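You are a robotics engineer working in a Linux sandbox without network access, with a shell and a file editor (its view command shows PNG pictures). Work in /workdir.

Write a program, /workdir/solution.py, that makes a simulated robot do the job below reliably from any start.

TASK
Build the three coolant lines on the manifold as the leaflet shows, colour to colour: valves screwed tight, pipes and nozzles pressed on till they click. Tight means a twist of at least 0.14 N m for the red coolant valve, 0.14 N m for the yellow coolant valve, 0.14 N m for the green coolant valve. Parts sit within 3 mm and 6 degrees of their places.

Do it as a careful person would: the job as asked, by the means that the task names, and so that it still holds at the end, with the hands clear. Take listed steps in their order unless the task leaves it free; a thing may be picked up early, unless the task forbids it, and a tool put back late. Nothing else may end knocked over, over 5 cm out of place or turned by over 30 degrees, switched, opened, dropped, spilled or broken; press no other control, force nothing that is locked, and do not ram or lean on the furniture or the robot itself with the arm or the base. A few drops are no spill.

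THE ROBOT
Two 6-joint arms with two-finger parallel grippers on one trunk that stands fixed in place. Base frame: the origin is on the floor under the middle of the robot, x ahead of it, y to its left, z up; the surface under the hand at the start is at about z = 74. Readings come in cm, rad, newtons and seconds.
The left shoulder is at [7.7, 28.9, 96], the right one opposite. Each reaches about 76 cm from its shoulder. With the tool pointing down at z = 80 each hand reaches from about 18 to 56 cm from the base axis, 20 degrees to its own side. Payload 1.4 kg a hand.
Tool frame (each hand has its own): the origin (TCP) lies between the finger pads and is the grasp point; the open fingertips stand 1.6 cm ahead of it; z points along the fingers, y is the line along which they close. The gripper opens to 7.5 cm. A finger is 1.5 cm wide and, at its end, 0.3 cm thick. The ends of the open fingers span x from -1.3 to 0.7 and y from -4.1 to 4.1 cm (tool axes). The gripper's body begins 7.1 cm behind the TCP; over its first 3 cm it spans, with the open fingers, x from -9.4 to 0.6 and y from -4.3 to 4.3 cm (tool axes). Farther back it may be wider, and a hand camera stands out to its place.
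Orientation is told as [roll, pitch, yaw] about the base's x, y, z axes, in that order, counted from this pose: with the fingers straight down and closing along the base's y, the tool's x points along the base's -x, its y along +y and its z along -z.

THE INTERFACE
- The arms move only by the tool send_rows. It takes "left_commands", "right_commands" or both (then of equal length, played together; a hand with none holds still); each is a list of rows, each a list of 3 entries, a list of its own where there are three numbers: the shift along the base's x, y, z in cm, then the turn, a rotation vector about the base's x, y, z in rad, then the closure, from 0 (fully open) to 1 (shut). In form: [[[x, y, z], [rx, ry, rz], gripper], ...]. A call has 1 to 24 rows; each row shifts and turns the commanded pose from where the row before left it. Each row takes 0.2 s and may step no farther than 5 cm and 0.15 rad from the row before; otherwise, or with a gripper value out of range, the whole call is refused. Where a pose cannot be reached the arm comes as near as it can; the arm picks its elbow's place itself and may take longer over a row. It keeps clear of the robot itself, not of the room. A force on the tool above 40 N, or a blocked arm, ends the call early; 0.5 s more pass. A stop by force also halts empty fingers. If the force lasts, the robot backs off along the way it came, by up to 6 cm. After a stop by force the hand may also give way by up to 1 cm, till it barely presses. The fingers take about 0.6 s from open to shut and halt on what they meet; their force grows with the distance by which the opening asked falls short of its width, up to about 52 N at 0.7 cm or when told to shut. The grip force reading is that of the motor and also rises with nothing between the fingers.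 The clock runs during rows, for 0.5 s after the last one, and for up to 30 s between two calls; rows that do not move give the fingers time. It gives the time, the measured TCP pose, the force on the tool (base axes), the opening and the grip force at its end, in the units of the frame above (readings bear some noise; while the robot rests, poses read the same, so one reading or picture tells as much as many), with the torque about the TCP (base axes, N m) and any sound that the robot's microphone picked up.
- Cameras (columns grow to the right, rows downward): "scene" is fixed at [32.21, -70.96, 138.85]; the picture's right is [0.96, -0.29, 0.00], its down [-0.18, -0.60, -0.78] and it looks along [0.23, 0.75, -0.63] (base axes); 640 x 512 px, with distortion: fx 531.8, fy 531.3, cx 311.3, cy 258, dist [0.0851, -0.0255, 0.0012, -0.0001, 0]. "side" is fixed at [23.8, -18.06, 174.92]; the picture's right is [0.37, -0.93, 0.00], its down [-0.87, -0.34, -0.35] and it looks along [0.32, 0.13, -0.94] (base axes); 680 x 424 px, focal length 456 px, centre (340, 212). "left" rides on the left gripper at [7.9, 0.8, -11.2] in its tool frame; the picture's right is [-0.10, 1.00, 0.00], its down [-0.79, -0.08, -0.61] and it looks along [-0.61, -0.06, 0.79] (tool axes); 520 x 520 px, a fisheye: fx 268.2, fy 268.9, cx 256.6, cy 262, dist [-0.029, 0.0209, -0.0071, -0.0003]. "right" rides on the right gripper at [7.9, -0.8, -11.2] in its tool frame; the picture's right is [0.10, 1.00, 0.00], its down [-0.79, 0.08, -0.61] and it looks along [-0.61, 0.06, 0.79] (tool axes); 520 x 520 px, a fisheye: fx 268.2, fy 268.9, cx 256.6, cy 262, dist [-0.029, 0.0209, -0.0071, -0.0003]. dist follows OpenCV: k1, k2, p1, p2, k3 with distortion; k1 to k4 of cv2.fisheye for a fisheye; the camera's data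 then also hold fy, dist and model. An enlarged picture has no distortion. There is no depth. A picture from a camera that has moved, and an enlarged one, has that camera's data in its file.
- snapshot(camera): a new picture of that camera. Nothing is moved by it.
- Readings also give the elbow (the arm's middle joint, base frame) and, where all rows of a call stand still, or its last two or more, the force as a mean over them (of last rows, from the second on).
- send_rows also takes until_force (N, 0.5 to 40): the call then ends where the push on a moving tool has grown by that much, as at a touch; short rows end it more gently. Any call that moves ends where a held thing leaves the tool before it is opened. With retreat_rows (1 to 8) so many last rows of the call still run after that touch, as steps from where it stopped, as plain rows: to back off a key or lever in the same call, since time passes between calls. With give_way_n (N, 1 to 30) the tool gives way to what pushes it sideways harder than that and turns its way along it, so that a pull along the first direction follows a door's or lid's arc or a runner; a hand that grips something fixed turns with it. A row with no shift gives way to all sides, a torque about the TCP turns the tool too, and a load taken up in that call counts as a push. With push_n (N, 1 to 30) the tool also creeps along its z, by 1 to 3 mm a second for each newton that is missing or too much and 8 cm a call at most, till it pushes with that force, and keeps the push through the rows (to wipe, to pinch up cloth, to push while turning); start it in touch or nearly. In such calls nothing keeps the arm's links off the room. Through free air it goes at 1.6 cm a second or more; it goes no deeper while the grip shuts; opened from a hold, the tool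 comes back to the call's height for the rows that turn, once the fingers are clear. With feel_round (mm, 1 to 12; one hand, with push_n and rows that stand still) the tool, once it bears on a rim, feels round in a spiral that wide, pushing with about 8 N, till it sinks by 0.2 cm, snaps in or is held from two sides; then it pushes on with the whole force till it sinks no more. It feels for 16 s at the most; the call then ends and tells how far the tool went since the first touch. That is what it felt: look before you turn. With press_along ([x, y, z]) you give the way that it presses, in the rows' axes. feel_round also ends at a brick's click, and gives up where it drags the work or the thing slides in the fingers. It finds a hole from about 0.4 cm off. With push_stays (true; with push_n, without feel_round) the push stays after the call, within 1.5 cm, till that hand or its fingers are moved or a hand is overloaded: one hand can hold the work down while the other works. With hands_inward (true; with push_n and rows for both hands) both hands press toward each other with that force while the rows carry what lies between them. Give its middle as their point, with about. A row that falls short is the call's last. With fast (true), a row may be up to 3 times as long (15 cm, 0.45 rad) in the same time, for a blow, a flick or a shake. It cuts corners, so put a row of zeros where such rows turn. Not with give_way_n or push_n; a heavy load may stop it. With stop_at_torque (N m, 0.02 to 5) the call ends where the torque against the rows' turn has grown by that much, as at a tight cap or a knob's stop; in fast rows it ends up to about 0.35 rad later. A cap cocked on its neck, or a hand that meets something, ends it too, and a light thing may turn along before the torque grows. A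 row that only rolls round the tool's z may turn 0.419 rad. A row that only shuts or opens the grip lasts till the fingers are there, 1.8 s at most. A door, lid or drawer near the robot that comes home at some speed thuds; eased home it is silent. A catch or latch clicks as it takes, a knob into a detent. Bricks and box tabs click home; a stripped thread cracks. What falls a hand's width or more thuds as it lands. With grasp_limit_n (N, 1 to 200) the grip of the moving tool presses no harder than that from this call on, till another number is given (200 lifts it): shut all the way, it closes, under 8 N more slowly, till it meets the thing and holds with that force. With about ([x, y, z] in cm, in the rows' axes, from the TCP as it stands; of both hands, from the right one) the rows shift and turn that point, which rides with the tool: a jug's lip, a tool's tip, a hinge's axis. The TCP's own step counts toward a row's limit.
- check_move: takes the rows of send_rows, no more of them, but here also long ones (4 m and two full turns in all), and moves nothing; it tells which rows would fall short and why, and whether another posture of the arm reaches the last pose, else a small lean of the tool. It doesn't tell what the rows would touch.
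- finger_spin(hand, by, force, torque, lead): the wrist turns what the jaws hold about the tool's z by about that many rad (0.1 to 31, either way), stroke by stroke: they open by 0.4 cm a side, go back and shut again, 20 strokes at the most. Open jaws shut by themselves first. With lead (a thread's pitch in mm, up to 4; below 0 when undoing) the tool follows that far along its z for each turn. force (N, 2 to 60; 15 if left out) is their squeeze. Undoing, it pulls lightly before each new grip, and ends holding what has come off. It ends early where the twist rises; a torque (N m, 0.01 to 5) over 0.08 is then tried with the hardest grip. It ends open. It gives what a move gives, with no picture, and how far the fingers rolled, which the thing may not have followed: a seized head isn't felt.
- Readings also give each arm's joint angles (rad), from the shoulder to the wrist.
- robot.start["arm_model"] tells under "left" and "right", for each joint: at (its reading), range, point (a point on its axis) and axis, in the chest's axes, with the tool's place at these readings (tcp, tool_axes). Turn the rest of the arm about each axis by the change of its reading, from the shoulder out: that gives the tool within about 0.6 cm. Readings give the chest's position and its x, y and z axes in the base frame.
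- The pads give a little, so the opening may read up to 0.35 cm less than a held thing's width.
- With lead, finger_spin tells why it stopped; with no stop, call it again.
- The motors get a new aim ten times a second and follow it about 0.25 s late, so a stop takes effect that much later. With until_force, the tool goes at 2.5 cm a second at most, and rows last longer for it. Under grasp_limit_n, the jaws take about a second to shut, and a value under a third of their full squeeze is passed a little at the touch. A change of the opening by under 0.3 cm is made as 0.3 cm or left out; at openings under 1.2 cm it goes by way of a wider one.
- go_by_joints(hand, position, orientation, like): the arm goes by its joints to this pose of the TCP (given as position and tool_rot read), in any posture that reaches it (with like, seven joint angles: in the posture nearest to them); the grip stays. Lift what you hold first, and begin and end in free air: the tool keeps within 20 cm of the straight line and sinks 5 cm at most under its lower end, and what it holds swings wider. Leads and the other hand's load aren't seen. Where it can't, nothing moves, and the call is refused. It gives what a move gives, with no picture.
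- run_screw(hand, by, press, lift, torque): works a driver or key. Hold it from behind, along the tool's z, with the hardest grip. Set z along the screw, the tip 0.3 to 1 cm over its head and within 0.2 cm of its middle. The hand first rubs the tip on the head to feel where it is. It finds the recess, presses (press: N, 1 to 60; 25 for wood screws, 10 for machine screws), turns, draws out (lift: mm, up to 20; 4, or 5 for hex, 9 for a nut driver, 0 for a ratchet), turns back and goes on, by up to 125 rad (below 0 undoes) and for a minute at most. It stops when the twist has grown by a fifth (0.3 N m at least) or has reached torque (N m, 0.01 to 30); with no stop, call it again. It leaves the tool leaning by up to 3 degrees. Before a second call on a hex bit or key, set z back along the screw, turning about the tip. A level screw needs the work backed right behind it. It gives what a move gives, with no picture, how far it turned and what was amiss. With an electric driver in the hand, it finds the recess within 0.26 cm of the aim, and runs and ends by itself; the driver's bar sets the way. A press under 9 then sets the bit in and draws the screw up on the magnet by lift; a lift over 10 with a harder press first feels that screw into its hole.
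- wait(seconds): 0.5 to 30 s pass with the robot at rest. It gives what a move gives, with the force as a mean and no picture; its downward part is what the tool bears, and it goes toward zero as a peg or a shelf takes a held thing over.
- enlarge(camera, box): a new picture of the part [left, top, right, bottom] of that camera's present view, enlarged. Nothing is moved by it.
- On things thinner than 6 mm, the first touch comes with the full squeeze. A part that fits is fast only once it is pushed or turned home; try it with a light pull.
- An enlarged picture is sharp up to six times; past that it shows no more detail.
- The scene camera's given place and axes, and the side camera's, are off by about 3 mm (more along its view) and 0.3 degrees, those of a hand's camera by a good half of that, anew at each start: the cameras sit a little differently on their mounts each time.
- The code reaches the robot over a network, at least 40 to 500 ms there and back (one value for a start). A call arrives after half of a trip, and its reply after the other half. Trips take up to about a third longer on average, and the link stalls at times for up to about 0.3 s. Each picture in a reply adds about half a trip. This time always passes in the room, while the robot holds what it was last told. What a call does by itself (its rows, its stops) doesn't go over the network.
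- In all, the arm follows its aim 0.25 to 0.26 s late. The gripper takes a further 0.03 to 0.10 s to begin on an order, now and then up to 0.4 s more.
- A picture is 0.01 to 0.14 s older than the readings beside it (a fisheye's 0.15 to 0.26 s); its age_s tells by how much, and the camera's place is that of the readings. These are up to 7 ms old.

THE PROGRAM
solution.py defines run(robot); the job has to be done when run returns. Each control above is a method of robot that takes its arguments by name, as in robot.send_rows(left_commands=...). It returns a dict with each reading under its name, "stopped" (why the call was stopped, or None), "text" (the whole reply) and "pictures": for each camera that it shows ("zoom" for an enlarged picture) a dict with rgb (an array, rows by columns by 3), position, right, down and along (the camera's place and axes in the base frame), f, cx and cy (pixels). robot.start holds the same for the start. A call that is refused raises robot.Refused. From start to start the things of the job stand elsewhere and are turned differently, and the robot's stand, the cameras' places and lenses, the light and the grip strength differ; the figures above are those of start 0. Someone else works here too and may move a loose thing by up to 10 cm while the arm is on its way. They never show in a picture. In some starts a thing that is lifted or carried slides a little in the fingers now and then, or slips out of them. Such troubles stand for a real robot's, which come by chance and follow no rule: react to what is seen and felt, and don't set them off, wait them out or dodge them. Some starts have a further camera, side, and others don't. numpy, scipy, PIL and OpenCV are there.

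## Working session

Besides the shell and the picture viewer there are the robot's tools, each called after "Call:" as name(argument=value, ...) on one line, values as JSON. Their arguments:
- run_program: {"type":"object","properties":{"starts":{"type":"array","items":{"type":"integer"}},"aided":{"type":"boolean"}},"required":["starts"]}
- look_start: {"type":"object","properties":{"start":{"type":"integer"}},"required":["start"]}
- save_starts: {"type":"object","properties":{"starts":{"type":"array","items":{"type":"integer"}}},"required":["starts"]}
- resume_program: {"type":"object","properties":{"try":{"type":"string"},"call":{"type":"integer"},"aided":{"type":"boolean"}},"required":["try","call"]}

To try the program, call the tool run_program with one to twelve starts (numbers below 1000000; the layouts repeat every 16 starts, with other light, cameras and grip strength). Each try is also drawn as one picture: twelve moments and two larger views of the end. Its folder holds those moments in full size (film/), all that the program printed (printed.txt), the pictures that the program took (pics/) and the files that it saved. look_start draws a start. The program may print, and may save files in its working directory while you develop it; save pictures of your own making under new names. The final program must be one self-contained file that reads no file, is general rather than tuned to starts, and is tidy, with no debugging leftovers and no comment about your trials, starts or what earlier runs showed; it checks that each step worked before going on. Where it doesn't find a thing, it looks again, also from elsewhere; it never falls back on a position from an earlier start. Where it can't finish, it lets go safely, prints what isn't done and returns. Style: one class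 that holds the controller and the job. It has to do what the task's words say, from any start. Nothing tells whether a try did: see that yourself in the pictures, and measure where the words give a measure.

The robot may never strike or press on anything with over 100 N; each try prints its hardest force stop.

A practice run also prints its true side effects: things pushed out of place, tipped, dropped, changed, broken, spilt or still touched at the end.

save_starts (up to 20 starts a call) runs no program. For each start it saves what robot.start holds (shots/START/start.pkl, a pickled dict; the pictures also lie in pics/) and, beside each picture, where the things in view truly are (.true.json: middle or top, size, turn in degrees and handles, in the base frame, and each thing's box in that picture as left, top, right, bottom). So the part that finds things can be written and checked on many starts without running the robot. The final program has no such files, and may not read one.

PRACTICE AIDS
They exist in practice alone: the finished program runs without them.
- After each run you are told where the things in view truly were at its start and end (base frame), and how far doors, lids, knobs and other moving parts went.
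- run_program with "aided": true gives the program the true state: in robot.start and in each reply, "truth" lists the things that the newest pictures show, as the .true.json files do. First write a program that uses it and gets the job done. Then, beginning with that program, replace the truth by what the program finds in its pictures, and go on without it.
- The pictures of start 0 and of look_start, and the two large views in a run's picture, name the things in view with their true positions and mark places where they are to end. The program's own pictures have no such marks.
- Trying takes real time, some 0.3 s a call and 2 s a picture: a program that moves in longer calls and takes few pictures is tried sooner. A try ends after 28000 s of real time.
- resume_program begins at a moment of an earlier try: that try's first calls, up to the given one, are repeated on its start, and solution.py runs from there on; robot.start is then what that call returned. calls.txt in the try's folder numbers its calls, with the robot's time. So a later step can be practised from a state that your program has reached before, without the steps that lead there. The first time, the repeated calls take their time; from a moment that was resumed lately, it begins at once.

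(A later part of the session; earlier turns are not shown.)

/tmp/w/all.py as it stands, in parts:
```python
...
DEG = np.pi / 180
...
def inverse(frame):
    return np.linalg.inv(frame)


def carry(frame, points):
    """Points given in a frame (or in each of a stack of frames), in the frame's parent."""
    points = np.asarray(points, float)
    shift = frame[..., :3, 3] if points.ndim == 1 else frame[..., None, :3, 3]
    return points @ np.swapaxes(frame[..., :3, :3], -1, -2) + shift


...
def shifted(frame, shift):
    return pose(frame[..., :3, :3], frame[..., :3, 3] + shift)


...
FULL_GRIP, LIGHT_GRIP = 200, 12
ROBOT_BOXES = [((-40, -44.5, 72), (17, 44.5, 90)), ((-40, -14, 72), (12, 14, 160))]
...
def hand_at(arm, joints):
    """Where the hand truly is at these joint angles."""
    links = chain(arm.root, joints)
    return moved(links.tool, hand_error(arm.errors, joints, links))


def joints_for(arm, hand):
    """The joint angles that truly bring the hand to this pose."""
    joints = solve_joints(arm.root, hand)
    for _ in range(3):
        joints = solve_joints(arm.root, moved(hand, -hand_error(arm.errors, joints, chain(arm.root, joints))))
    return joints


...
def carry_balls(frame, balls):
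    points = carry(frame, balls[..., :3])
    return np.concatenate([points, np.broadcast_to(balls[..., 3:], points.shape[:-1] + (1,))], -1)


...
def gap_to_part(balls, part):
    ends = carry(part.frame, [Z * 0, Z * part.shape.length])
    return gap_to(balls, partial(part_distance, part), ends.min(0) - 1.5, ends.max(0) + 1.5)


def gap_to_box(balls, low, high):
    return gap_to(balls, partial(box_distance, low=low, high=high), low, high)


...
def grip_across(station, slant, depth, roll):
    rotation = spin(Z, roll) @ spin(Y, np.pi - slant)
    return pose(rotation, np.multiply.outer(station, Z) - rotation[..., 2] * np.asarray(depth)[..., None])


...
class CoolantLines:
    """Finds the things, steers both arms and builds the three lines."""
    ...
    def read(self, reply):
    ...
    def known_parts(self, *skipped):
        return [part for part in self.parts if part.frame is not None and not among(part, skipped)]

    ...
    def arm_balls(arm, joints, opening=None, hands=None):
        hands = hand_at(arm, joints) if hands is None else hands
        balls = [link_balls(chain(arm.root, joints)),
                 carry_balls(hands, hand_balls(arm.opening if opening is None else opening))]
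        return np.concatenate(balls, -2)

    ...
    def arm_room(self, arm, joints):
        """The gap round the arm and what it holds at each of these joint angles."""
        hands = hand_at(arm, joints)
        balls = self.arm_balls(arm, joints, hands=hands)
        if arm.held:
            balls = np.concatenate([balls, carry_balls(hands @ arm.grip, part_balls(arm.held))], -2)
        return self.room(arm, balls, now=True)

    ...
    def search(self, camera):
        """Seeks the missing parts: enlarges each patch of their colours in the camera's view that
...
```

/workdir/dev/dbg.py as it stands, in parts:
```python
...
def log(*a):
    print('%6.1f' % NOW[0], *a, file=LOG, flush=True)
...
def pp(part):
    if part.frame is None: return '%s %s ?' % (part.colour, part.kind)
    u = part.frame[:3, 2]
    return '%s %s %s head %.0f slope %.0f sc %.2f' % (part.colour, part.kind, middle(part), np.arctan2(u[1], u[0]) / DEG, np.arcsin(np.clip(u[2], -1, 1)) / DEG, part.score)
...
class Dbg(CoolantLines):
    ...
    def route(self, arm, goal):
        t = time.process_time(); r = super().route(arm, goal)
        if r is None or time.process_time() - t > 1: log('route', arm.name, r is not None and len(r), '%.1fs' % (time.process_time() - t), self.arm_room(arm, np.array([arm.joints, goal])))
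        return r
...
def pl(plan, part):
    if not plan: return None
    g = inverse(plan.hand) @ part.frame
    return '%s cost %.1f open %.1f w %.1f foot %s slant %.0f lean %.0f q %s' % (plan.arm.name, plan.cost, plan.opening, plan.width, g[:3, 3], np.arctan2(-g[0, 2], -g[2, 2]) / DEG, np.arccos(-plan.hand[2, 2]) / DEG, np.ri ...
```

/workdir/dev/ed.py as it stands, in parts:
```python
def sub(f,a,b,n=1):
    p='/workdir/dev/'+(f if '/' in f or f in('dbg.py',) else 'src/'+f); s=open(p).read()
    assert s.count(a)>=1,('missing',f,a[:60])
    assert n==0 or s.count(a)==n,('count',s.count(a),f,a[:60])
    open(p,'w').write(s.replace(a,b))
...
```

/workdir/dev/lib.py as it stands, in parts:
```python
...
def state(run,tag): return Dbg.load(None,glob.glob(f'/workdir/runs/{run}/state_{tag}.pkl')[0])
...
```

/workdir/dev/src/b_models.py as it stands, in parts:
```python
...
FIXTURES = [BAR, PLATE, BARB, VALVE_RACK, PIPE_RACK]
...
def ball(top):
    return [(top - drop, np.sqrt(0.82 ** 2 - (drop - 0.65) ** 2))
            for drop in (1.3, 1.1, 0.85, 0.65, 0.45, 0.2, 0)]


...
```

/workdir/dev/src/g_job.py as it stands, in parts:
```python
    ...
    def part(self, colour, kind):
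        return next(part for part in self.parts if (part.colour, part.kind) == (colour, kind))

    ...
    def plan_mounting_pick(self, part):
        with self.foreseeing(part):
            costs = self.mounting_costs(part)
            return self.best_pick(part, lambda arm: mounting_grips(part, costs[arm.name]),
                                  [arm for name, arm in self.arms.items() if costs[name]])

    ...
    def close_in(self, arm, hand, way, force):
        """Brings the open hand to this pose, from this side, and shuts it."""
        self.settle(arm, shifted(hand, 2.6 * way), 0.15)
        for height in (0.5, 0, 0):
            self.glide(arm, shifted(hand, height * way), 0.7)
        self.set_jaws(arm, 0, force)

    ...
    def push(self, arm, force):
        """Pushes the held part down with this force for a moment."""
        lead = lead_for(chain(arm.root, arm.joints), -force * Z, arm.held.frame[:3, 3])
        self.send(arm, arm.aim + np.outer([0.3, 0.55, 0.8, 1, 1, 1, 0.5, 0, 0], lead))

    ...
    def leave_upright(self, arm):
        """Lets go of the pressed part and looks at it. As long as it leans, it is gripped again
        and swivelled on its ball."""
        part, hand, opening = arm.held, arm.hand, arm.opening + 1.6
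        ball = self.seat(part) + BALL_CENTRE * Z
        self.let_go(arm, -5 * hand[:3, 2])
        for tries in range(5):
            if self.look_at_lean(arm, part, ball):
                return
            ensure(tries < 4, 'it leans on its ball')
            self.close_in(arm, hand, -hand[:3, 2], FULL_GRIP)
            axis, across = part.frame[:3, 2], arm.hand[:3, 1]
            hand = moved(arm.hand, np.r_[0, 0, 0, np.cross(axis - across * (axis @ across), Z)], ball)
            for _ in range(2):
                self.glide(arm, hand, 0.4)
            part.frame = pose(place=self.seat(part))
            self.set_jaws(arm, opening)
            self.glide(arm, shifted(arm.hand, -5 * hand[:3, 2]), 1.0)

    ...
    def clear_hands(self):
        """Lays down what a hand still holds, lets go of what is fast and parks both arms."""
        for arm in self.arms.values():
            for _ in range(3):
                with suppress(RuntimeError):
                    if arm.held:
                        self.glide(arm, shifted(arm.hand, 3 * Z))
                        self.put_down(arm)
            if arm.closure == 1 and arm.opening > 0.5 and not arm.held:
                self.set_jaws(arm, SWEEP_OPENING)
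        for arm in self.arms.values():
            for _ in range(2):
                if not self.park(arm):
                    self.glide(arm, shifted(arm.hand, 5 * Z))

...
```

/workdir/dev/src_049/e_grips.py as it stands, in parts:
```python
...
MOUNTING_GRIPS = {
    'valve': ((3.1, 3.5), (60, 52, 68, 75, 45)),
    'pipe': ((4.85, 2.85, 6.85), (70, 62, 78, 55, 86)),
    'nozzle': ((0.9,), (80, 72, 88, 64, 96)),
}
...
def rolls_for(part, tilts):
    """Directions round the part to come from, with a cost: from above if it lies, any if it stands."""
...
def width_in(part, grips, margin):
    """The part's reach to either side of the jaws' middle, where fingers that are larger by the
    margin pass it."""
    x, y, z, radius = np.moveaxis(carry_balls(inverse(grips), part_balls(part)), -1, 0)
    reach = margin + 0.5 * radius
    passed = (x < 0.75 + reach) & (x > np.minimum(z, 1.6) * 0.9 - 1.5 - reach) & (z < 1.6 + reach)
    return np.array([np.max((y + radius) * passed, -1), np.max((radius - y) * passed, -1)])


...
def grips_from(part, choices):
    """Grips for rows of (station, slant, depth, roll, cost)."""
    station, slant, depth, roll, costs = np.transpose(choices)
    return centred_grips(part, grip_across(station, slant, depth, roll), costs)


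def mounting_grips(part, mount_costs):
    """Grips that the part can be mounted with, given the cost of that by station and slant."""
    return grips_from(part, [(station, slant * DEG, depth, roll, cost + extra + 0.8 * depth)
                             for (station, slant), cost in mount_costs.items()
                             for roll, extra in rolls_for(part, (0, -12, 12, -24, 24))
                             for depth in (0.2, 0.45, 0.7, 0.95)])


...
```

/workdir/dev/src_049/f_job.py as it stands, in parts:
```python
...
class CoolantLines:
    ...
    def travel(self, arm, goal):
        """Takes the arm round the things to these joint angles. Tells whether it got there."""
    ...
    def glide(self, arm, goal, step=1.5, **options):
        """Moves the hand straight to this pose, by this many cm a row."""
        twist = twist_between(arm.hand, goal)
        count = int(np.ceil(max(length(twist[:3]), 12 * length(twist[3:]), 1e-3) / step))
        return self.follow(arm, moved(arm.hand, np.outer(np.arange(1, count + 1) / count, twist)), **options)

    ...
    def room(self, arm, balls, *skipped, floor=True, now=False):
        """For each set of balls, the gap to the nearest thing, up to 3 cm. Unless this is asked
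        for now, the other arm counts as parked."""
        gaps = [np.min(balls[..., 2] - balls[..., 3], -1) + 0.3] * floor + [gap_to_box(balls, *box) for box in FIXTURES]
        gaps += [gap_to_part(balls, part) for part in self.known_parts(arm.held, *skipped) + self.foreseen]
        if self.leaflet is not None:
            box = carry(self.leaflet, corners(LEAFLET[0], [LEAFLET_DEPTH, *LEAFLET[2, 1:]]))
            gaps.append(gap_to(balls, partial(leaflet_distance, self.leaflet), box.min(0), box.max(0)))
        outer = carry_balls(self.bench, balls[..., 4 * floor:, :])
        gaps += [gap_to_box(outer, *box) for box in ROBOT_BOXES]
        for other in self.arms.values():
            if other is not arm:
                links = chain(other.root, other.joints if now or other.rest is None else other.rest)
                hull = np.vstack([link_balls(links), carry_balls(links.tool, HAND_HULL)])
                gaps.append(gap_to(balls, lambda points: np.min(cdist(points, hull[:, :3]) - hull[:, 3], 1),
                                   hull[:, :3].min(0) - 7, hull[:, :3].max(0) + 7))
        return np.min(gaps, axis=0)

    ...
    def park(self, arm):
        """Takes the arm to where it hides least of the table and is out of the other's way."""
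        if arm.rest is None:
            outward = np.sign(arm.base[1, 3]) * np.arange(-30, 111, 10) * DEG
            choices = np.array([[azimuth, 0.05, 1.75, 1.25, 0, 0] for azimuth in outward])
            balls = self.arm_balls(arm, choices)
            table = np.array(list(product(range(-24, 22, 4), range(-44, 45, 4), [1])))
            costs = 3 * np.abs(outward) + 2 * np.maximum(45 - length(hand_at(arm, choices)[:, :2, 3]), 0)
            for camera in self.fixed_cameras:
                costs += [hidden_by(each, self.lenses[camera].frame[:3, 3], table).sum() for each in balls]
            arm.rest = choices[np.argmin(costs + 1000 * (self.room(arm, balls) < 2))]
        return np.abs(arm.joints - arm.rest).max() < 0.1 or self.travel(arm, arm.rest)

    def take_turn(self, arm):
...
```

```bash
cd /workdir; cut -c1-250 runs/053_start204/log.txt | sed -n 1,48p; tail -22 runs/053_start204/log.txt | cut -c1-250
```

```text
2217.4 measure left ['left', 'left', 'side', 'scene'] True fix 158.0 0.93 own 0.56 hand [ 0.05 -0.09 -0.05  0.24  0.27  0.05] [('green', 'nozzle', np.float64(280.0), np.float64(0.75)), ('green', 'pipe', np.float64(354.0), np.float64(0.62))]
2217.4 LEAN green nozzle False [ 5.95 -1.67] share 0.75 support [-0.52  0.07]
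2224.7 settle 3 [-0.08 -0.    0.04  0.13 -0.05 -0.09]
2229.7 shut 2.25
2237.2 measure left ['left', 'left', 'side', 'scene'] True fix 135.0 0.93 own 0.46 hand [ 0.04  0.01 -0.05  0.11  0.09  0.04] [('green', 'nozzle', np.float64(261.0), np.float64(0.73)), ('green', 'pipe', np.float64(342.0), np.float64(0.59))]
2237.2 LEAN green nozzle True [0.48 0.52] share 0.73 support [-0.5   0.01]
2243.3 route left 3 2.4s [1.86 3.  ]
2264.3 measure right ['right', 'side', 'scene'] True fix 127.0 0.93 own 0.41 hand [0.03 0.07 0.01 0.29 0.02 0.02] [('green', 'nozzle', np.float64(209.0), np.float64(0.75))]
2264.3 check_place [0.04 0.02 0.07] green nozzle [-0.07 -7.46 18.83] head 63 slope 89 sc 0.87
2264.3 replan right cost 0.5 open 4.2 w 2.4 foot [ 0.89 -0.    0.61] slant 80 lean 80 q [ 33.  19. 135. -50.  46.  12.]
2270.3 measure right ['right', 'side', 'scene'] False fix 92.0 0.9 own 0.20 hand [-0.02  0.06 -0.   -0.01 -0.04  0.01] [('green', 'nozzle', np.float64(192.0), np.float64(0.7))]
2270.3 check_place [ 0.01 -0.06 -0.01] green nozzle [-0.06 -7.52 18.82] head 54 slope 89 sc 0.85
2270.3 replan right cost 0.5 open 4.2 w 2.4 foot [0.89 0.   0.61] slant 80 lean 80 q [ 34.  20. 134. -49.  47.  12.]
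2275.9 settle 1 [-0.01  0.03  0.04  0.17  0.01 -0.03]
2280.9 shut 2.73
2288.3 measure right ['right', 'right', 'side', 'scene'] True fix 125.0 0.93 own 0.48 hand [ 0.05 -0.15 -0.03  0.03  0.2  -0.06] [('green', 'nozzle', np.float64(260.0), np.float64(0.7)), ('green', 'pipe', np.float64(318.0), np.float64(0.55))]
2288.3 LEAN green nozzle False [ 0.99 -3.62] share 0.70 support [-0.51  0.07]
2294.2 settle 2 [ 0.   -0.13 -0.07  0.13  0.14  0.07]
2300.2 shut 2.75
2307.6 measure right ['right', 'right', 'side', 'scene'] True fix 107.0 0.91 own 0.49 hand [-0.   -0.05 -0.04  0.02  0.02 -0.01] [('green', 'nozzle', np.float64(269.0), np.float64(0.72)), ('green', 'pipe', np.float64(336.0), np.float64(0.59))]
2307.6 LEAN green nozzle False [0.94 3.44] share 0.72 support [-0.48  0.12]
2315.9 settle 4 [ 0.09  0.    0.12  0.15 -0.07 -0.26]
2321.1 shut 2.75
2328.0 measure right ['right', 'right', 'side', 'scene'] True fix 109.0 0.9 own 0.50 hand [ 0.   -0.09 -0.03 -0.02 -0.02 -0.05] [('green', 'nozzle', np.float64(272.0), np.float64(0.73)), ('green', 'pipe', np.float64(344.0), np.float64(0.6))]
2328.0 LEAN green nozzle False [0.92 3.32] share 0.73 support [-0.45  0.12]
2335.1 settle 3 [ 0.09  0.06  0.1   0.09 -0.08  0.1 ]
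2340.2 shut 2.75
2347.0 measure right ['right', 'right', 'side', 'scene'] True fix 112.0 0.89 own 0.46 hand [ 0.02 -0.06 -0.04 -0.01 -0.03 -0.02] [('green', 'nozzle', np.float64(270.0), np.float64(0.73)), ('green', 'pipe', np.float64(333.0), np.float64(0.58))]
2347.0 LEAN green nozzle False [1.2 4.5] share 0.73 support [-0.49  0.07]
2354.0 settle 3 [-0.02 -0.1   0.   -0.31  0.08 -0.14]
2359.3 shut 2.75
2366.1 measure right ['right', 'right', 'side', 'scene'] True fix 108.0 0.89 own 0.48 hand [ 0.   -0.03 -0.03 -0.06 -0.03 -0.03] [('green', 'nozzle', np.float64(266.0), np.float64(0.71)), ('green', 'pipe', np.float64(341.0), np.float64(0.6))]
2366.1 LEAN green nozzle False [1.02 5.04] share 0.71 support [-0.47  0.11]
2378.0 measure right ['right', 'side', 'scene'] True fix 140.0 0.93 own 0.49 hand [ 0.01  0.03  0.07 -0.01 -0.02 -0.01] [('green', 'nozzle', np.float64(210.0), np.float64(0.76))]
2378.0 check_place [0.05 0.01 0.03] green nozzle [-0.04 -7.35 18.74] head 80 slope 85 sc 0.87
2378.0 replan right cost 0.5 open 4.2 w 2.4 foot [0.89 0.   0.61] slant 80 lean 80 q [ 35.  21. 133. -50.  49.   8.]
2384.0 measure right ['right', 'side', 'scene'] False fix 83.0 0.84 own 0.18 hand [-0.01  0.18  0.03  0.02 -0.06  0.04] [('green', 'nozzle', np.float64(192.0), np.float64(0.68))]
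2384.0 check_place [ 0.03 -0.17 -0.03] green nozzle [-0.01 -7.53 18.71] head 78 slope 85 sc 0.85
2384.0 replan right cost 0.8 open 4.7 w 2.9 foot [ 0.86 -0.    0.48] slant 72 lean 72 q [ 32.  16. 129. -32.  41.  13.]
2389.6 settle 1 [-0.1   0.02 -0.08  0.07  0.41  0.18]
2394.6 shut 2.7
2402.1 measure right ['right', 'right', 'side', 'scene'] True fix 130.0 0.9 own 0.60 hand [ 0.04 -0.11 -0.18  0.11  0.04  0.1 ] [('green', 'nozzle', np.float64(267.0), np.float64(0.64)), ('green', 'pipe', np.float64(317.0), np.float64(0.63))]
2402.1 LEAN green nozzle False [4.91 7.82] share 0.64 support [-0.52  0.04]
2408.8 settle 3 [ 0.    0.1  -0.03  0.19 -0.03  0.27]
2414.3 shut 2.7
2422.1 measure right ['right', 'right', 'side', 'scene'] True fix 117.0 0.86 own 0.57 hand [ 0.02 -0.06 -0.1   0.    0.05  0.03] [('green', 'nozzle', np.float64(267.0), np.float64(0.64)), ('green', 'pipe', np.float64(327.0), np.float64(0.65))]
2422.1 LEAN green nozzle True [-0.58 -1.3 ] share 0.64 support [-0.54  0.11]
2434.8 measure right ['right', 'side', 'scene'] True fix 163.0 0.92 own 0.96 hand [-0.03  0.09  0.13 -0.1   0.06  0.23] [('red', 'nozzle', np.float64(232.0), np.float64(0.97))]
2563.0   call 292 send_rows   ['left hand out of reach, approached as far as the arm can: row 1 (row 1: the arm would meet the other arm; short by 5.0 cm and 0.07 rad)']
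2566.7   call 295 send_rows   ['left hand out of reach, approached as far as the arm can: row 1 (row 1: the arm would meet the other arm; short by 1.0 cm and 0.017 rad)']
2568.2 measure left ['left', 'side', 'scene'] True fix 127.0 0.92 own 0.56 hand [ 0.02  0.04  0.02  0.08 -0.05  0.01] [('yellow', 'pipe', np.float64(93.0), np.float64(0.51))]
2568.2 recognise ['side', 'scene'] yellow ['pipe'] [-0.   -0.   13.79] [] 0.0s
2568.2 Traceback (most recent call last):
  File "solution.py", line 2289, in run
    try: f(Spy(robot))
         ~^^^^^^^^^^^^
  File "solution.py", line 2316, in run
    plan = job.grasp(p, plan, FULL_GRIP)
  File "solution.py", line 1814, in grasp
    ensure(length(self.check_place(arm, part)) < 3, 'it has been moved')
                  ~~~~~~~~~~~~~~~~^^^^^^^^^^^
  File "solution.py", line 2257, in check_place
    r = super().check_place(arm, part); log('check_place', r, pp(part)); return r
  File "solution.py", line 1796, in check_place
    ensure(part.frame is not None, 'it is no longer where it was seen')
    ~~~~~~^^^^^^^^^^^^^^^^^^^^^^^^^^^^^^^^^^^^^^^^^^^^^^^^^^^^^^^^^^^^^
  File "solution.py", line 117, in ensure
    raise RuntimeError(trouble)
RuntimeError: it is no longer where it was seen
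```

```bash
cd /workdir; python3 - <<'EOF'
import glob,re
rows=[]
for f in sorted(glob.glob('runs/03[7]*/log.txt')+glob.glob('runs/04[39]*/log.txt')):
    L=open(f).read().split('\n'); cur=None
    for l in L:
        m=re.search(r'PICK (\w+) (\w+)',l)
        if m: cur=m.group(1,2); n=0
        m=re.search(r'grip open ([\d.]+) foot \[(.*?)\] slant ([-\d.]+) skew ([-\d.]+)',l)
        if m and cur==('green','nozzle') and 55<float(m.group(3))<105:
            n+=1
            if n==2: rows.append((f[5:18],m.group(1),m.group(2),m.group(3),m.group(4)))
for r in sorted(rows,key=lambda r:r[1]): print(*r)
EOF
```

```text
043_start177/ 2.23  0.83 -0.07  0.99 78.9 -0.3
049_start199/ 2.23 1.04 0.2  0.53 86.3 -0.7
037_start162/ 2.24 0.84 0.11 0.77 79.5 0.4
037_start169/ 2.24  0.63 -0.02  0.73 83.7 -0.2
037_start170/ 2.24  0.51 -0.05  0.71 85.5 -2.1
037_start172/ 2.24 0.74 0.02 0.86 79.9 1.7
043_start173/ 2.24 0.82 0.08 0.72 84.8 1.0
049_start197/ 2.24 0.49 0.1  0.48 87.5 0.1
037_start161/ 2.25 0.74 0.01 0.63 79.8 -2.9
037_start163/ 2.25  0.02 -0.06  0.22 87.4 0.7
037_start164/ 2.25 0.6  0.05 0.54 87.1 0.8
043_start175/ 2.25 1.   0.05 0.84 86.6 -1.8
043_start185/ 2.25 0.35 0.27 0.7  85.4 1.0
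037_start168/ 2.26  0.93 -0.13  0.82 81.0 1.2
049_start192/ 2.26  0.94 -0.12  0.67 80.0 -2.7
049_start195/ 2.26  0.76 -0.15  0.34 96.5 1.0
049_start196/ 2.26  0.88 -0.18  0.51 81.4 1.9
049_start203/ 2.26  0.87 -0.12  0.78 79.5 -0.3
037_start167/ 2.27 0.74 0.   0.97 76.7 -3.0
043_start166/ 2.27  1.01 -0.09  0.59 88.6 1.2
043_start174/ 2.27 0.77 0.07 0.79 86.6 -1.9
049_start200/ 2.27 0.66 0.18 0.47 80.3 -2.3
037_start160/ 2.28 0.79 0.02 0.64 81.3 -1.0
049_start201/ 2.3  0.96 -0.04  0.44 88.1 1.7
043_start165/ 2.31 0.9  0.12 0.82 78.6 -0.5
049_start204/ 2.55  0.86 -0.14  0.89 80.5 1.3
043_start171/ 2.75  1.28 -0.2   0.77 78.3 2.2
```

```bash
cd /workdir; cut -c1-220 runs/053_start204/log.txt | sed -n 62,100p; grep -c "route .* False" runs/049*/log.txt; grep -c "meet the other" runs/049*/log.txt runs/043*/log.txt
```

```text
2493.9 measure right ['right', 'side', 'scene'] True fix 182.0 0.93 own 0.94 hand [-0.04 -0.01 -0.   -0.04  0.02  0.16] [('red', 'nozzle', np.float64(229.0), np.float64(0.96))]
2493.9 check_place [0.04 0.04 0.05] red nozzle [-0.1   7.53 17.4 ] head -125 slope 90 sc 0.70
2493.9 replan right cost 0.3 open 4.2 w 2.4 foot [ 0.89 -0.    0.36] slant 80 lean 80 q [ 50.  38. 106. -32.  63.  23.]
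2499.9 measure right ['right', 'side', 'scene'] True fix 138.0 0.93 own 0.91 hand [-0.04  0.06 -0.05  0.09 -0.06  0.17] [('red', 'nozzle', np.float64(232.0), np.float64(0.95))]
2499.9 check_place [-0.01 -0.04 -0.  ] red nozzle [-0.1   7.49 17.4 ] head -118 slope 90 sc 0.69
2499.9 replan right cost 0.3 open 4.2 w 2.4 foot [0.89 0.   0.36] slant 80 lean 80 q [ 50.  38. 107. -33.  62.  22.]
2507.5 settle 3 [-0.08  0.04 -0.07 -0.12  0.09 -0.05]
2513.3 shut 2.27
2520.7 measure right ['right', 'right', 'side', 'scene'] True fix 183.0 0.91 own 0.72 hand [-0.02 -0.07 -0.02  0.02  0.02  0.1 ] [('red', 'nozzle', np.float64(301.0), np.float64(0.93)), ('red', 'pipe', np.float64(299.0),
2520.7 LEAN red nozzle False [-3.22  5.56] share 0.93 support [-0.59  0.  ]
2530.0 settle 5 [-0.05 -0.05 -0.09 -0.32 -0.11 -0.08]
2535.0 shut 2.27
2542.4 measure right ['right', 'right', 'side', 'scene'] True fix 178.0 0.91 own 0.70 hand [ 0.02 -0.09 -0.01  0.03 -0.01  0.04] [('red', 'nozzle', np.float64(302.0), np.float64(0.93)), ('red', 'pipe', np.float64(268.0),
2542.4 LEAN red nozzle True [-0.03 -0.12] share 0.93 support [-0.69  0.05]
2549.3 route right False 4.4s [0.91 3.  ]
2561.9   call 291 send_rows   ['left hand out of reach, approached as far as the arm can: row 18 (row 18: the arm would meet the other arm; short by 2.4 cm and 0.035 rad)']
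2563.0   call 292 send_rows   ['left hand out of reach, approached as far as the arm can: row 1 (row 1: the arm would meet the other arm; short by 5.0 cm and 0.07 rad)']
2566.7   call 295 send_rows   ['left hand out of reach, approached as far as the arm can: row 1 (row 1: the arm would meet the other arm; short by 1.0 cm and 0.017 rad)']
2568.2 measure left ['left', 'side', 'scene'] True fix 127.0 0.92 own 0.56 hand [ 0.02  0.04  0.02  0.08 -0.05  0.01] [('yellow', 'pipe', np.float64(93.0), np.float64(0.51))]
2568.2 recognise ['side', 'scene'] yellow ['pipe'] [-0.   -0.   13.79] [] 0.0s
2568.2 Traceback (most recent call last):
  File "solution.py", line 2289, in run
    try: f(Spy(robot))
         ~^^^^^^^^^^^^
  File "solution.py", line 2316, in run
    plan = job.grasp(p, plan, FULL_GRIP)
  File "solution.py", line 1814, in grasp
    ensure(length(self.check_place(arm, part)) < 3, 'it has been moved')
                  ~~~~~~~~~~~~~~~~^^^^^^^^^^^
  File "solution.py", line 2257, in check_place
    r = super().check_place(arm, part); log('check_place', r, pp(part)); return r
  File "solution.py", line 1796, in check_place
    ensure(part.frame is not None, 'it is no longer where it was seen')
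    ~~~~~~^^^^^^^^^^^^^^^^^^^^^^^^^^^^^^^^^^^^^^^^^^^^^^^^^^^^^^^^^^^^^
  File "solution.py", line 117, in ensure
    raise RuntimeError(trouble)
RuntimeError: it is no longer where it was seen

runs/049_start192/log.txt:0
runs/049_start195/log.txt:1
runs/049_start196/log.txt:0
runs/049_start197/log.txt:0
runs/049_start199/log.txt:0
runs/049_start200/log.txt:0
runs/049_start201/log.txt:0
runs/049_start203/log.txt:3
runs/049_start204/log.txt:0
runs/049_start205/log.txt:0
runs/049_start192/log.txt:0
runs/049_start195/log.txt:0
runs/049_start196/log.txt:1
runs/049_start197/log.txt:0
runs/049_start199/log.txt:0
runs/049_start200/log.txt:0
runs/049_start201/log.txt:0
runs/049_start203/log.txt:0
runs/049_start204/log.txt:0
runs/049_start205/log.txt:0
runs/043_start165/log.txt:0
runs/043_start166/log.txt:0
runs/043_start171/log.txt:0
runs/043_start173/log.txt:0
runs/043_start174/log.txt:0
runs/043_start175/log.txt:0
runs/043_start177/log.txt:0
runs/043_start179/log.txt:0
runs/043_start183/log.txt:0
runs/043_start185/log.txt:0
```

```bash
cd /workdir; grep -B3 -A3 "route .* False" runs/049*/log.txt | cut -c1-200; grep -B4 -A4 "meet the other" runs/049_start196/log.txt | cut -c1-220; cat > dev/t26.py <<'EOF'
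exec(open('/workdir/dev/lib.py').read())
job = state('049_start204', '20'); arm = job.arms['right']; left = job.arms['left']
left.joints = left.rest; print(np.rint(left.rest / DEG), np.rint(arm.rest / DEG))
hand = hand_at(arm, np.array([50, 38, 107, -33, 62, 22]) * DEG)
arm.hand = shifted(hand, -5 * hand[:3, 2]); arm.joints = joints_for(arm, arm.hand); arm.opening = 3.9
print(np.rint(arm.joints / DEG), arm.hand[:3, 3], arm.hand[:3, 2], job.arm_room(arm, arm.joints[None]))
for k in range(8):
    r = job.route(arm, arm.rest); print(None if r is None else np.rint(np.array(r) / DEG).tolist())
EOF
python3 dev/t26.py
```

```text
runs/049_start195/log.txt-1392.0 grip open 2.21 foot [ 4.79 -0.05  0.6 ] slant 86.4 skew -0.6 foot at [-32.56  30.03   5.  ] tilt [57.27 -0.95]
runs/049_start195/log.txt-1392.0 picked 2.21
runs/049_start195/log.txt-1392.0 INSERT green pipe left lever 50 [-70.  80.  42. -31.  15.  -1.]
runs/049_start195/log.txt:1394.8 route left False 4.2s [3.   0.57]
runs/049_start195/log.txt-1394.8 TROUBLE green pipe RuntimeError('the arm found no free way')
runs/049_start195/log.txt-1409.1 PUT green pipe [-27.21  29.9    1.37] head -0 slope -0 sc 0.87
runs/049_start195/log.txt-1413.7 SAVED 19 at call 1106
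--
runs/049_start203/log.txt-1442.6 SAVED 19 at call 1171
runs/049_start203/log.txt-1442.6 STEP 19 mount yellow nozzle [-27.1    0.1    2.08] head 30 slope -12 sc 0.92 cpu 153
runs/049_start203/log.txt-1443.7 PICK yellow nozzle [-27.1    0.1    2.08] head 30 slope -12 sc 0.92 right cost 0.4 open 4.2 w 2.4 foot [0.89 0.   0.36] slant 80 lean 22 q [ 54.  50.  90.  56. -11.  2
runs/049_start203/log.txt:1446.5 route left False 2.7s [0.69 3.  ]
runs/049_start203/log.txt:1451.8 route right False 3.3s [ 3.   -4.86]
runs/049_start203/log.txt-1451.8 TROUBLE yellow nozzle RuntimeError('the arm found no free way')
runs/049_start203/log.txt:1457.0 route left False 4.1s [0.7 3. ]
runs/049_start203/log.txt-1469.6 SAVED 20 at call 1185
runs/049_start203/log.txt-1469.6 STEP 20 mount yellow nozzle [-27.1    0.1    2.08] head 30 slope -12 sc 0.92 cpu 164
runs/049_start203/log.txt-1470.6 PICK yellow nozzle [-27.1    0.1    2.08] head 30 slope -12 sc 0.92 right cost 0.4 open 4.2 w 2.4 foot [0.89 0.   0.36] slant 80 lean 22 q [ 54.  50.  90.  56. -11.  2
 217.6 shut 2.18
 220.1 measure right ['right', 'right', 'side', 'scene'] False fix 3.0 0.12 own 0.50 hand [-0.02  0.   -0.02  0.01  0.02  0.  ] [('red', 'pipe', np.float64(201.0), np.float64(0.6))]
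 220.1 grip open 2.18 foot [-4.93 -0.15  0.24] slant -89.7 skew 0.1 foot at [ -3.94 -50.71   5.13] tilt [-16.97  54.7 ]
 220.1 picked 2.18
 238.4   call 207 send_rows   ['right hand out of reach, approached as far as the arm can: row 4 (row 4: the arm would meet the other arm; short by 0.9 cm and 0.0 rad)']
 238.4 PUT red pipe [-18.16  26.62   1.42] head -30 slope 0 sc 0.82
 239.5 SAVED 06 at call 210
 239.5 STEP 6 handy_pick green valve [ 4.5  44.4   1.31] head -59 slope 1 sc 0.92 cpu 54
 239.5 PICK green valve [ 4.5  44.4   1.31] head -59 slope 1 sc 0.92 left cost 1.2 open 5.0 w 3.2 foot [ 3.   -0.44  0.7 ] slant 90 lean 1 q [-2. 66. 52. 59.  2. 56.]
[ 50.   3. 100.  72.   0.   0.] [-50.   3. 100.  72.   0.   0.]
[ 56.  33. 111. -26.  67.  29.] [-5.4   8.83 16.4 ] [ 0.95 -0.24 -0.17] [0.85]
   0.0 route right 3 2.7s [0.85 3.  ]
[[56.0, 36.0, 108.0, -27.0, 68.0, 28.0], [45.0, 22.0, 96.0, -3.0, 60.0, 24.0], [-50.0, 3.0, 100.0, 72.0, 0.0, 0.0]]
   0.0 route right 3 3.4s [0.85 3.  ]
[[53.0, 29.0, 107.0, -21.0, 59.0, 22.0], [-47.0, 2.0, 30.0, 82.0, 3.0, 1.0], [-50.0, 3.0, 100.0, 72.0, 0.0, 0.0]]
   0.0 route right 3 2.4s [0.85 3.  ]
[[53.0, 39.0, 93.0, 55.0, 76.0, 42.0], [-27.0, 3.0, 64.0, 82.0, -14.0, 10.0], [-50.0, 3.0, 100.0, 72.0, 0.0, 0.0]]
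   0.0 route right 3 3.5s [0.85 3.  ]
[[43.0, 36.0, 124.0, 4.0, 71.0, 29.0], [-64.0, -28.0, 88.0, 82.0, 3.0, 11.0], [-50.0, 3.0, 100.0, 72.0, 0.0, 0.0]]
   0.0 route right 3 1.1s [0.85 3.  ]
[[59.0, 43.0, 98.0, -18.0, 77.0, 73.0], [57.0, 39.0, 66.0, 22.0, 74.0, 87.0], [-50.0, 3.0, 100.0, 72.0, 0.0, 0.0]]
   0.0 route right 3 2.4s [0.85 3.  ]
[[51.0, 30.0, 104.0, -22.0, 63.0, 28.0], [-19.0, 23.0, 38.0, 80.0, 18.0, -23.0], [-50.0, 3.0, 100.0, 72.0, 0.0, 0.0]]
   0.0 route right 3 2.7s [0.85 3.  ]
[[55.0, 31.0, 110.0, -18.0, 66.0, 28.0], [35.0, 43.0, 30.0, 82.0, 61.0, 72.0], [-50.0, 3.0, 100.0, 72.0, 0.0, 0.0]]
   0.0 route right False 3.2s [0.85 3.  ]
None
```

```bash
cd /workdir; cat > dev/t26.py <<'EOF'
exec(open('/workdir/dev/lib.py').read())
def binding(job, arm, joints):
    balls = job.arm_balls(arm, joints[None]); out = {}
    for p in job.known_parts(arm.held): out[p.colour + p.kind] = gap_to_part(balls, p)[0]
    for i, b in enumerate(FIXTURES): out['fix%d' % i] = gap_to_box(balls, *b)[0]
    outer = carry_balls(job.bench, balls[..., 4:, :])
    for i, b in enumerate(ROBOT_BOXES): out['robot%d' % i] = gap_to_box(outer, *b)[0]
    out['all'] = job.arm_room(arm, joints[None])[0]
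    return {k: round(float(v), 1) for k, v in out.items() if v < 2.5}
def case1():
    job = state('049_start204', '20'); arm = job.arms['right']; left = job.arms['left']; left.joints = left.rest
    hand = hand_at(arm, np.array([50, 38, 107, -33, 62, 22]) * DEG)
    arm.hand = shifted(hand, -5 * hand[:3, 2]); arm.joints = joints_for(arm, arm.hand); arm.opening = 3.9
    return job, arm, arm.rest
def case2():
    job = state('049_start203', '19'); arm = job.arms['left']; return job, arm, arm.rest
def case3():
    job = state('049_start195', '19'); arm = job.arms['left']; p = job.part('green', 'pipe'); job.arms['right'].joints = job.arms['right'].rest
    arm.held = p; arm.grip = inverse(grip_across(4.85, 86 * DEG, 0.3, 0)); arm.opening = 2.2
    arm.joints = joints_for(arm, shifted(p.frame @ inverse(arm.grip), 4 * Z)) if 0 else arm.rest
    hand = hand_at(arm, np.array([-70, 80, 42, -31, 15, -1]) * DEG)
    return job, arm, joints_for(arm, shifted(hand, 3.8 * Z))
if __name__ == '__main__':
  for case in (case1, case2, case3):
    job, arm, goal = case()
    print(np.rint(arm.joints / DEG), binding(job, arm, arm.joints), np.rint(goal / DEG), binding(job, arm, goal))
    ts, rs = [], []
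    for k in range(10):
        t = time.process_time(); r = CoolantLines.route(job, arm, goal); ts.append(time.process_time() - t); rs.append(0 if r is None else len(r))
    print(rs, np.round(ts, 1))
    if r is not None:
        pts = [arm.joints] + r
        for a, b in zip(pts, pts[1:]):
            for s in (0.15, 0.3, 0.5, 0.75, 1): print('  ', np.rint((a + s * (b - a)) / DEG), binding(job, arm, a + s * (b - a)))
EOF
python3 dev/t26.py
```

```text
[ 56.  33. 111. -26.  67.  29.] {'robot1': 0.8, 'all': 0.8} [-50.   3. 100.  72.   0.   0.] {}
[3, 3, 3, 3, 3, 3, 3, 0, 3, 2] [2.6 2.8 2.  2.4 0.8 2.  2.4 3.1 1.3 1.6]
   [ 55.  33. 109. -26.  69.  29.] {'robot1': 1.1, 'all': 1.1}
   [ 54.  32. 108. -26.  70.  29.] {'rednozzle': 2.4, 'robot1': 1.3, 'all': 1.3}
   [ 53.  32. 105. -26.  71.  29.] {'rednozzle': 1.8, 'robot1': 1.6, 'all': 1.6}
   [ 52.  31. 102. -25.  73.  30.] {'robot1': 1.9, 'all': 1.9}
   [ 50.  30. 100. -25.  75.  30.] {'robot1': 2.2, 'all': 2.2}
   [ 35.  26. 100. -11.  64.  26.] {}
   [ 20.  22. 100.   4.  53.  21.] {'greennozzle': 2.4, 'all': 2.4}
   [  0.  17. 100.  23.  38.  15.] {}
   [-25.  10. 100.  47.  19.   8.] {}
   [-50.   3. 100.  72.   0.   0.] {}
[-57.  33. 109. -36. -45. -11.] {'robot1': 0.7, 'all': 0.7} [ 40.   3. 100.  72.   0.   0.] {}
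[0, 4, 0, 3, 0, 0, 0, 3, 0, 0] [2.6 1.7 2.9 2.3 3.1 2.7 2.4 2.5 2.7 3.5]
[  0.   3. 100.  72.   0.   0.] {} [-70.  75.  44. -27.  15.  -1.] {'yellowpipe': 1.4, 'robot1': 0.6, 'all': 0.6}
[0, 0, 0, 0, 0, 0, 0, 2, 0, 0] [5.5 3.3 2.9 2.9 4.4 3.5 3.8 3.5 4.8 4. ]
```

```bash
cd /workdir; cat > /tmp/e2.py <<'EOF'
exec(open('/workdir/dev/ed.py').read())
sub('f_job.py', '''        """For each set of balls, the gap to the nearest thing, up to 3 cm. Unless this is asked
        for now, the other arm counts as parked."""
''', '''        """For each set of balls, the gap to the nearest thing, up to 3 cm. The other arm counts as
        parked, unless this is asked for travelling now; the robot's body then needs less margin."""
''')
sub('f_job.py', "gaps += [gap_to_box(outer, *box) for box in ROBOT_BOXES]", "gaps += [gap_to_box(outer, *box) + 1.4 * now for box in ROBOT_BOXES]")
sub('f_job.py', '''        return np.abs(arm.joints - arm.rest).max() < 0.1 or self.travel(arm, arm.rest)
''', '''        for _ in range(3):
            if np.abs(arm.joints - arm.rest).max() < 0.1 or self.travel(arm, arm.rest):
                return
            self.glide(arm, shifted(arm.hand, 4 * Z))
''')
sub('g_job.py', '''            for _ in range(2):
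                if not self.park(arm):
                    self.glide(arm, shifted(arm.hand, 5 * Z))
''', '''            self.park(arm)
''')
EOF
python3 /tmp/e2.py; grep -n "park(" dev/src/*.py; python3 dev/t26.py
```

```text
dev/src/f_job.py:340:    def park(self, arm):
dev/src/f_job.py:361:                self.park(other)
dev/src/f_job.py:486:            self.park(arm)
dev/src/f_job.py:507:            self.park(arm)
dev/src/g_job.py:571:            self.park(arm)
[ 56.  33. 111. -26.  67.  29.] {'robot1': 0.8, 'all': 2.2} [-50.   3. 100.  72.   0.   0.] {}
[2, 2, 3, 3, 2, 3, 4, 3, 3, 3] [1.1 1.2 1.6 1.8 0.3 0.4 1.5 0.5 0.5 0.2]
   [ 56.  32. 111. -24.  68.  29.] {'robot1': 0.8, 'all': 2.2}
   [ 55.  31. 111. -23.  69.  29.] {'rednozzle': 2.2, 'robot1': 0.8, 'all': 2.2}
   [ 54.  30. 111. -21.  71.  29.] {'rednozzle': 2.1, 'robot1': 0.7, 'all': 2.1}
   [ 53.  28. 110. -18.  73.  30.] {'rednozzle': 2.3, 'robot1': 0.7, 'all': 2.1}
   [ 53.  27. 110. -15.  74.  30.] {'robot1': 0.8, 'all': 2.2}
   [ 42.  17. 106.  -1.  62.  28.] {}
   [ 32.   7. 102.  14.  50.  26.] {}
   [18. -5. 97. 33. 34. 24.] {}
   [  0. -22.  90.  58.  14.  21.] {}
   [-17. -38.  84.  82.  -6.  18.] {}
   [-22. -32.  86.  80.  -5.  15.] {}
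   [-27. -26.  89.  79.  -4.  13.] {}
   [-33. -17.  92.  77.  -3.   9.] {}
   [-42.  -7.  96.  74.  -1.   4.] {}
   [-50.   3. 100.  72.   0.   0.] {}
[-57.  33. 109. -36. -45. -11.] {'robot1': 0.7, 'all': 2.1} [ 40.   3. 100.  72.   0.   0.] {}
[3, 2, 3, 2, 2, 2, 2, 2, 2, 2] [0.7 2.6 1.1 0.4 1.  2.6 1.3 2.3 1.6 2.4]
   [-56.  32. 110. -36. -46. -10.] {'greennozzle': 2.3, 'robot1': 0.6, 'all': 2.0}
   [-55.  30. 110. -36. -47. -10.] {'greennozzle': 1.8, 'robot1': 0.5, 'all': 1.8}
   [-54.  28. 111. -36. -49.  -9.] {'yellowpipe': 2.2, 'greennozzle': 2.0, 'robot1': 0.5, 'all': 1.9}
   [-53.  26. 111. -35. -50.  -9.] {'robot1': 0.5, 'all': 1.9}
   [-52.  24. 112. -35. -52.  -8.] {'robot1': 0.6, 'all': 2.0}
   [-38.  21. 110. -19. -44.  -7.] {}
   [-25.  18. 108.  -3. -37.  -6.] {}
   [ -6.  13. 106.  18. -26.  -4.] {}
   [ 17.   8. 103.  45. -13.  -2.] {}
   [ 40.   3. 100.  72.   0.   0.] {}
[  0.   3. 100.  72.   0.   0.] {} [-70.  75.  44. -27.  15.  -1.] {'yellowpipe': 1.4, 'robot1': 0.6, 'all': 0.9}
[3, 2, 4, 3, 4, 3, 2, 3, 3, 4] [2.3 3.2 1.9 3.1 1.6 2.  1.5 2.4 1.3 0.8]
   [ -6.   3. 108.  51.   9.   2.] {}
   [-12.   2. 116.  30.  18.   3.] {}
   [-20.   2. 127.   1.  31.   5.] {}
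   [-30.   2. 140. -34.  46.   8.] {}
   [-40.   1. 153. -69.  61.  10.] {}
   [-44.  12. 139. -65.  56.   7.] {}
   [-48.  22. 125. -62.  50.   4.] {'robot1': 1.6}
   [-54.  36. 107. -57.  43.  -0.] {'robot1': 2.0}
   [-62.  53.  84. -52.  33.  -6.] {'robot1': 2.5}
   [-69.  71.  61. -46.  24. -11.] {'robot0': 2.1, 'robot1': 0.7, 'all': 2.1}
   [-69.  71.  59. -43.  23. -10.] {'robot0': 2.4, 'robot1': 0.7, 'all': 2.1}
   [-69.  71.  57. -41.  22.  -8.] {'robot1': 0.7, 'all': 1.7}
   [-69.  71.  55. -38.  20.  -6.] {'robot1': 0.6, 'all': 1.3}
   [-70.  72.  52. -34.  17.  -3.] {'yellowpipe': 2.1, 'robot1': 0.6, 'all': 1.2}
   [-70.  72.  48. -30.  15.  -1.] {'yellowpipe': 1.6, 'robot1': 0.5, 'all': 1.6}
   [-70.  72.  48. -29.  15.  -1.] {'yellowpipe': 1.6, 'robot1': 0.6, 'all': 1.5}
   [-70.  73.  47. -29.  15.  -1.] {'yellowpipe': 1.5, 'robot1': 0.6, 'all': 1.4}
   [-70.  73.  46. -29.  15.  -1.] {'yellowpipe': 1.5, 'robot1': 0.6, 'all': 1.3}
   [-70.  74.  45. -28.  15.  -1.] {'yellowpipe': 1.4, 'robot1': 0.6, 'all': 1.1}
   [-70.  75.  44. -27.  15.  -1.] {'yellowpipe': 1.4, 'robot1': 0.6, 'all': 0.9}
```

```bash
cd /workdir; cat > /tmp/e3.py <<'EOF'
exec(open('/workdir/dev/ed.py').read())
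sub('e_grips.py', "0.9 - 1.5 - reach", "0.9 - 1.8 - reach")
sub('e_grips.py', '''    """Grips that the part can be mounted with, given the cost of that by station and slant."""
    return grips_from(part, [(station, slant * DEG, depth, roll, cost + extra + 0.8 * depth)
                             for (station, slant), cost in mount_costs.items()
                             for roll, extra in rolls_for(part, (0, -12, 12, -24, 24))
                             for depth in (0.2, 0.45, 0.7, 0.95)])
''', '''    """Grips that the part can be mounted with, given the cost of that by station and slant. The
    fingers should not catch a nozzle's flare, which would tip it in the push."""
    grips = grips_from(part, [(station, slant * DEG, depth, roll, cost + extra + 0.8 * depth)
                              for (station, slant), cost in mount_costs.items()
                              for roll, extra in rolls_for(part, (0, -12, 12, -24, 24))
                              for depth in (0.2, 0.45, 0.7, 0.95)])
    grips.costs += (part.kind == 'nozzle') * (grips.widths > 2.5)
    return grips
''')
sub('g_job.py', '''            self.close_in(arm, hand, -hand[:3, 2], FULL_GRIP)
''', '''            depth = carry(inverse(hand), ball + (hand[2, 3] - ball[2]) * Z)[2]
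            self.close_in(arm, shifted(hand, (depth - 0.9) * hand[:3, 2]), -hand[:3, 2], FULL_GRIP)
''')
EOF
python3 /tmp/e3.py; cat > dev/t27.py <<'EOF'
exec(open('/workdir/dev/lib.py').read())
job = state('049_start204', '19')
for key in (('green', 'nozzle'), ('yellow', 'nozzle')):
  p = job.part(*key)
  for s in MOUNTING_GRIPS['nozzle'][1]:
    g = mounting_grips(p, {(0.9, s): 0})
    print(key, s, g.widths[:4], g.costs[:4])
  print(pl(job.plan_mounting_pick(p), p))
import itertools
for run, tag in (('049_start204', '10'),):
  job = state(run, tag)
  for p in job.parts:
    if not p.mounted: print(pp(p), pl(job.plan_mounting_pick(p), p))
EOF
python3 dev/t27.py
```

```text
('green', 'nozzle') 80 [2.88 2.88 2.4  2.4 ] [1.16 1.84 1.04 0.76]
('green', 'nozzle') 72 [2.88 2.88 2.88 2.4 ] [1.16 1.36 2.04 1.24]
('green', 'nozzle') 88 [2.4 2.4 2.4 2.4] [0.64 0.36 0.56 0.76]
('green', 'nozzle') 64 [2.88 2.88 2.88 2.88] [1.16 1.36 1.56 1.76]
('green', 'nozzle') 96 [2.4 2.4 2.4 2.4] [0.16 0.36 0.56 0.76]
left cost 1.1 open 4.2 w 2.4 foot [0.89 0.   1.11] slant 80 lean 5 q [-66.  63.  59.  64.  -2.  36.]
('yellow', 'nozzle') 80 [2.4 2.4 2.4 2.4] [0.16 0.36 0.56 0.76]
('yellow', 'nozzle') 72 [2.4 2.4 2.4 2.4] [0.16 0.36 0.56 0.76]
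('yellow', 'nozzle') 88 [2.4 2.4 2.4 2.4] [0.16 0.36 0.56 0.76]
('yellow', 'nozzle') 64 [2.4 2.4 2.4 2.4] [0.16 0.36 0.56 0.76]
('yellow', 'nozzle') 96 [2.4 2.4 2.4 2.4] [0.16 0.36 0.56 0.76]
left cost 1.7 open 4.2 w 2.4 foot [0.86 0.   0.98] slant 72 lean 28 q [  16.   36.  128.   13.   27. -107.]
red valve [-17.26   9.51   1.09] head 146 slope -0 sc 0.86 right cost 5.1 open 4.5 w 2.7 foot [ 2.68 -0.19  2.5 ] slant 60 lean 32 q [ 68.  63.  73.  62.  26. -76.]
green valve [7.95 3.53 1.43] head 35 slope 1 sc 0.92 None
yellow valve [25.42 19.02  1.42] head 10 slope 0 sc 0.73 None
red pipe [-17.68  21.22   1.4 ] head -30 slope 0 sc 0.77 left cost 0.7 open 4.1 w 2.3 foot [4.56 0.   2.11] slant 70 lean 20 q [-30.  57.  81.  66.   0.  -2.]
green pipe [  2.51 -26.5    6.14] head -175 slope 89 sc 0.85 right cost 0.6 open 4.1 w 2.3 foot [4.28 0.   2.48] slant 62 lean 62 q [-21.  45.  99.  16. -61. -67.]
yellow pipe [  2.49 -19.9    7.11] head -172 slope 89 sc 0.83 right cost 0.6 open 4.1 w 2.3 foot [4.28 0.   2.48] slant 62 lean 63 q [  3.  34. 135. -53.  -0.   2.]
red nozzle [-9.14 44.95  0.94] head -30 slope -14 sc 0.88 left cost 0.9 open 4.2 w 2.4 foot [0.89 0.   0.86] slant 80 lean 24 q [  3.  63.  70.  71. -13.  29.]
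green nozzle [-24.16  -2.92   1.38] head -105 slope 5 sc 0.92 left cost 1.1 open 4.2 w 2.4 foot [0.89 0.   1.11] slant 80 lean 5 q [-66.  64.  59.  65.  -2.  36.]
yellow nozzle [-10.    36.46   1.06] head 120 slope -10 sc 0.92 left cost 1.8 open 4.2 w 2.4 foot [ 0.89 -0.    0.86] slant 80 lean 20 q [  13.   34.  126.   18.   19. -110.]
```

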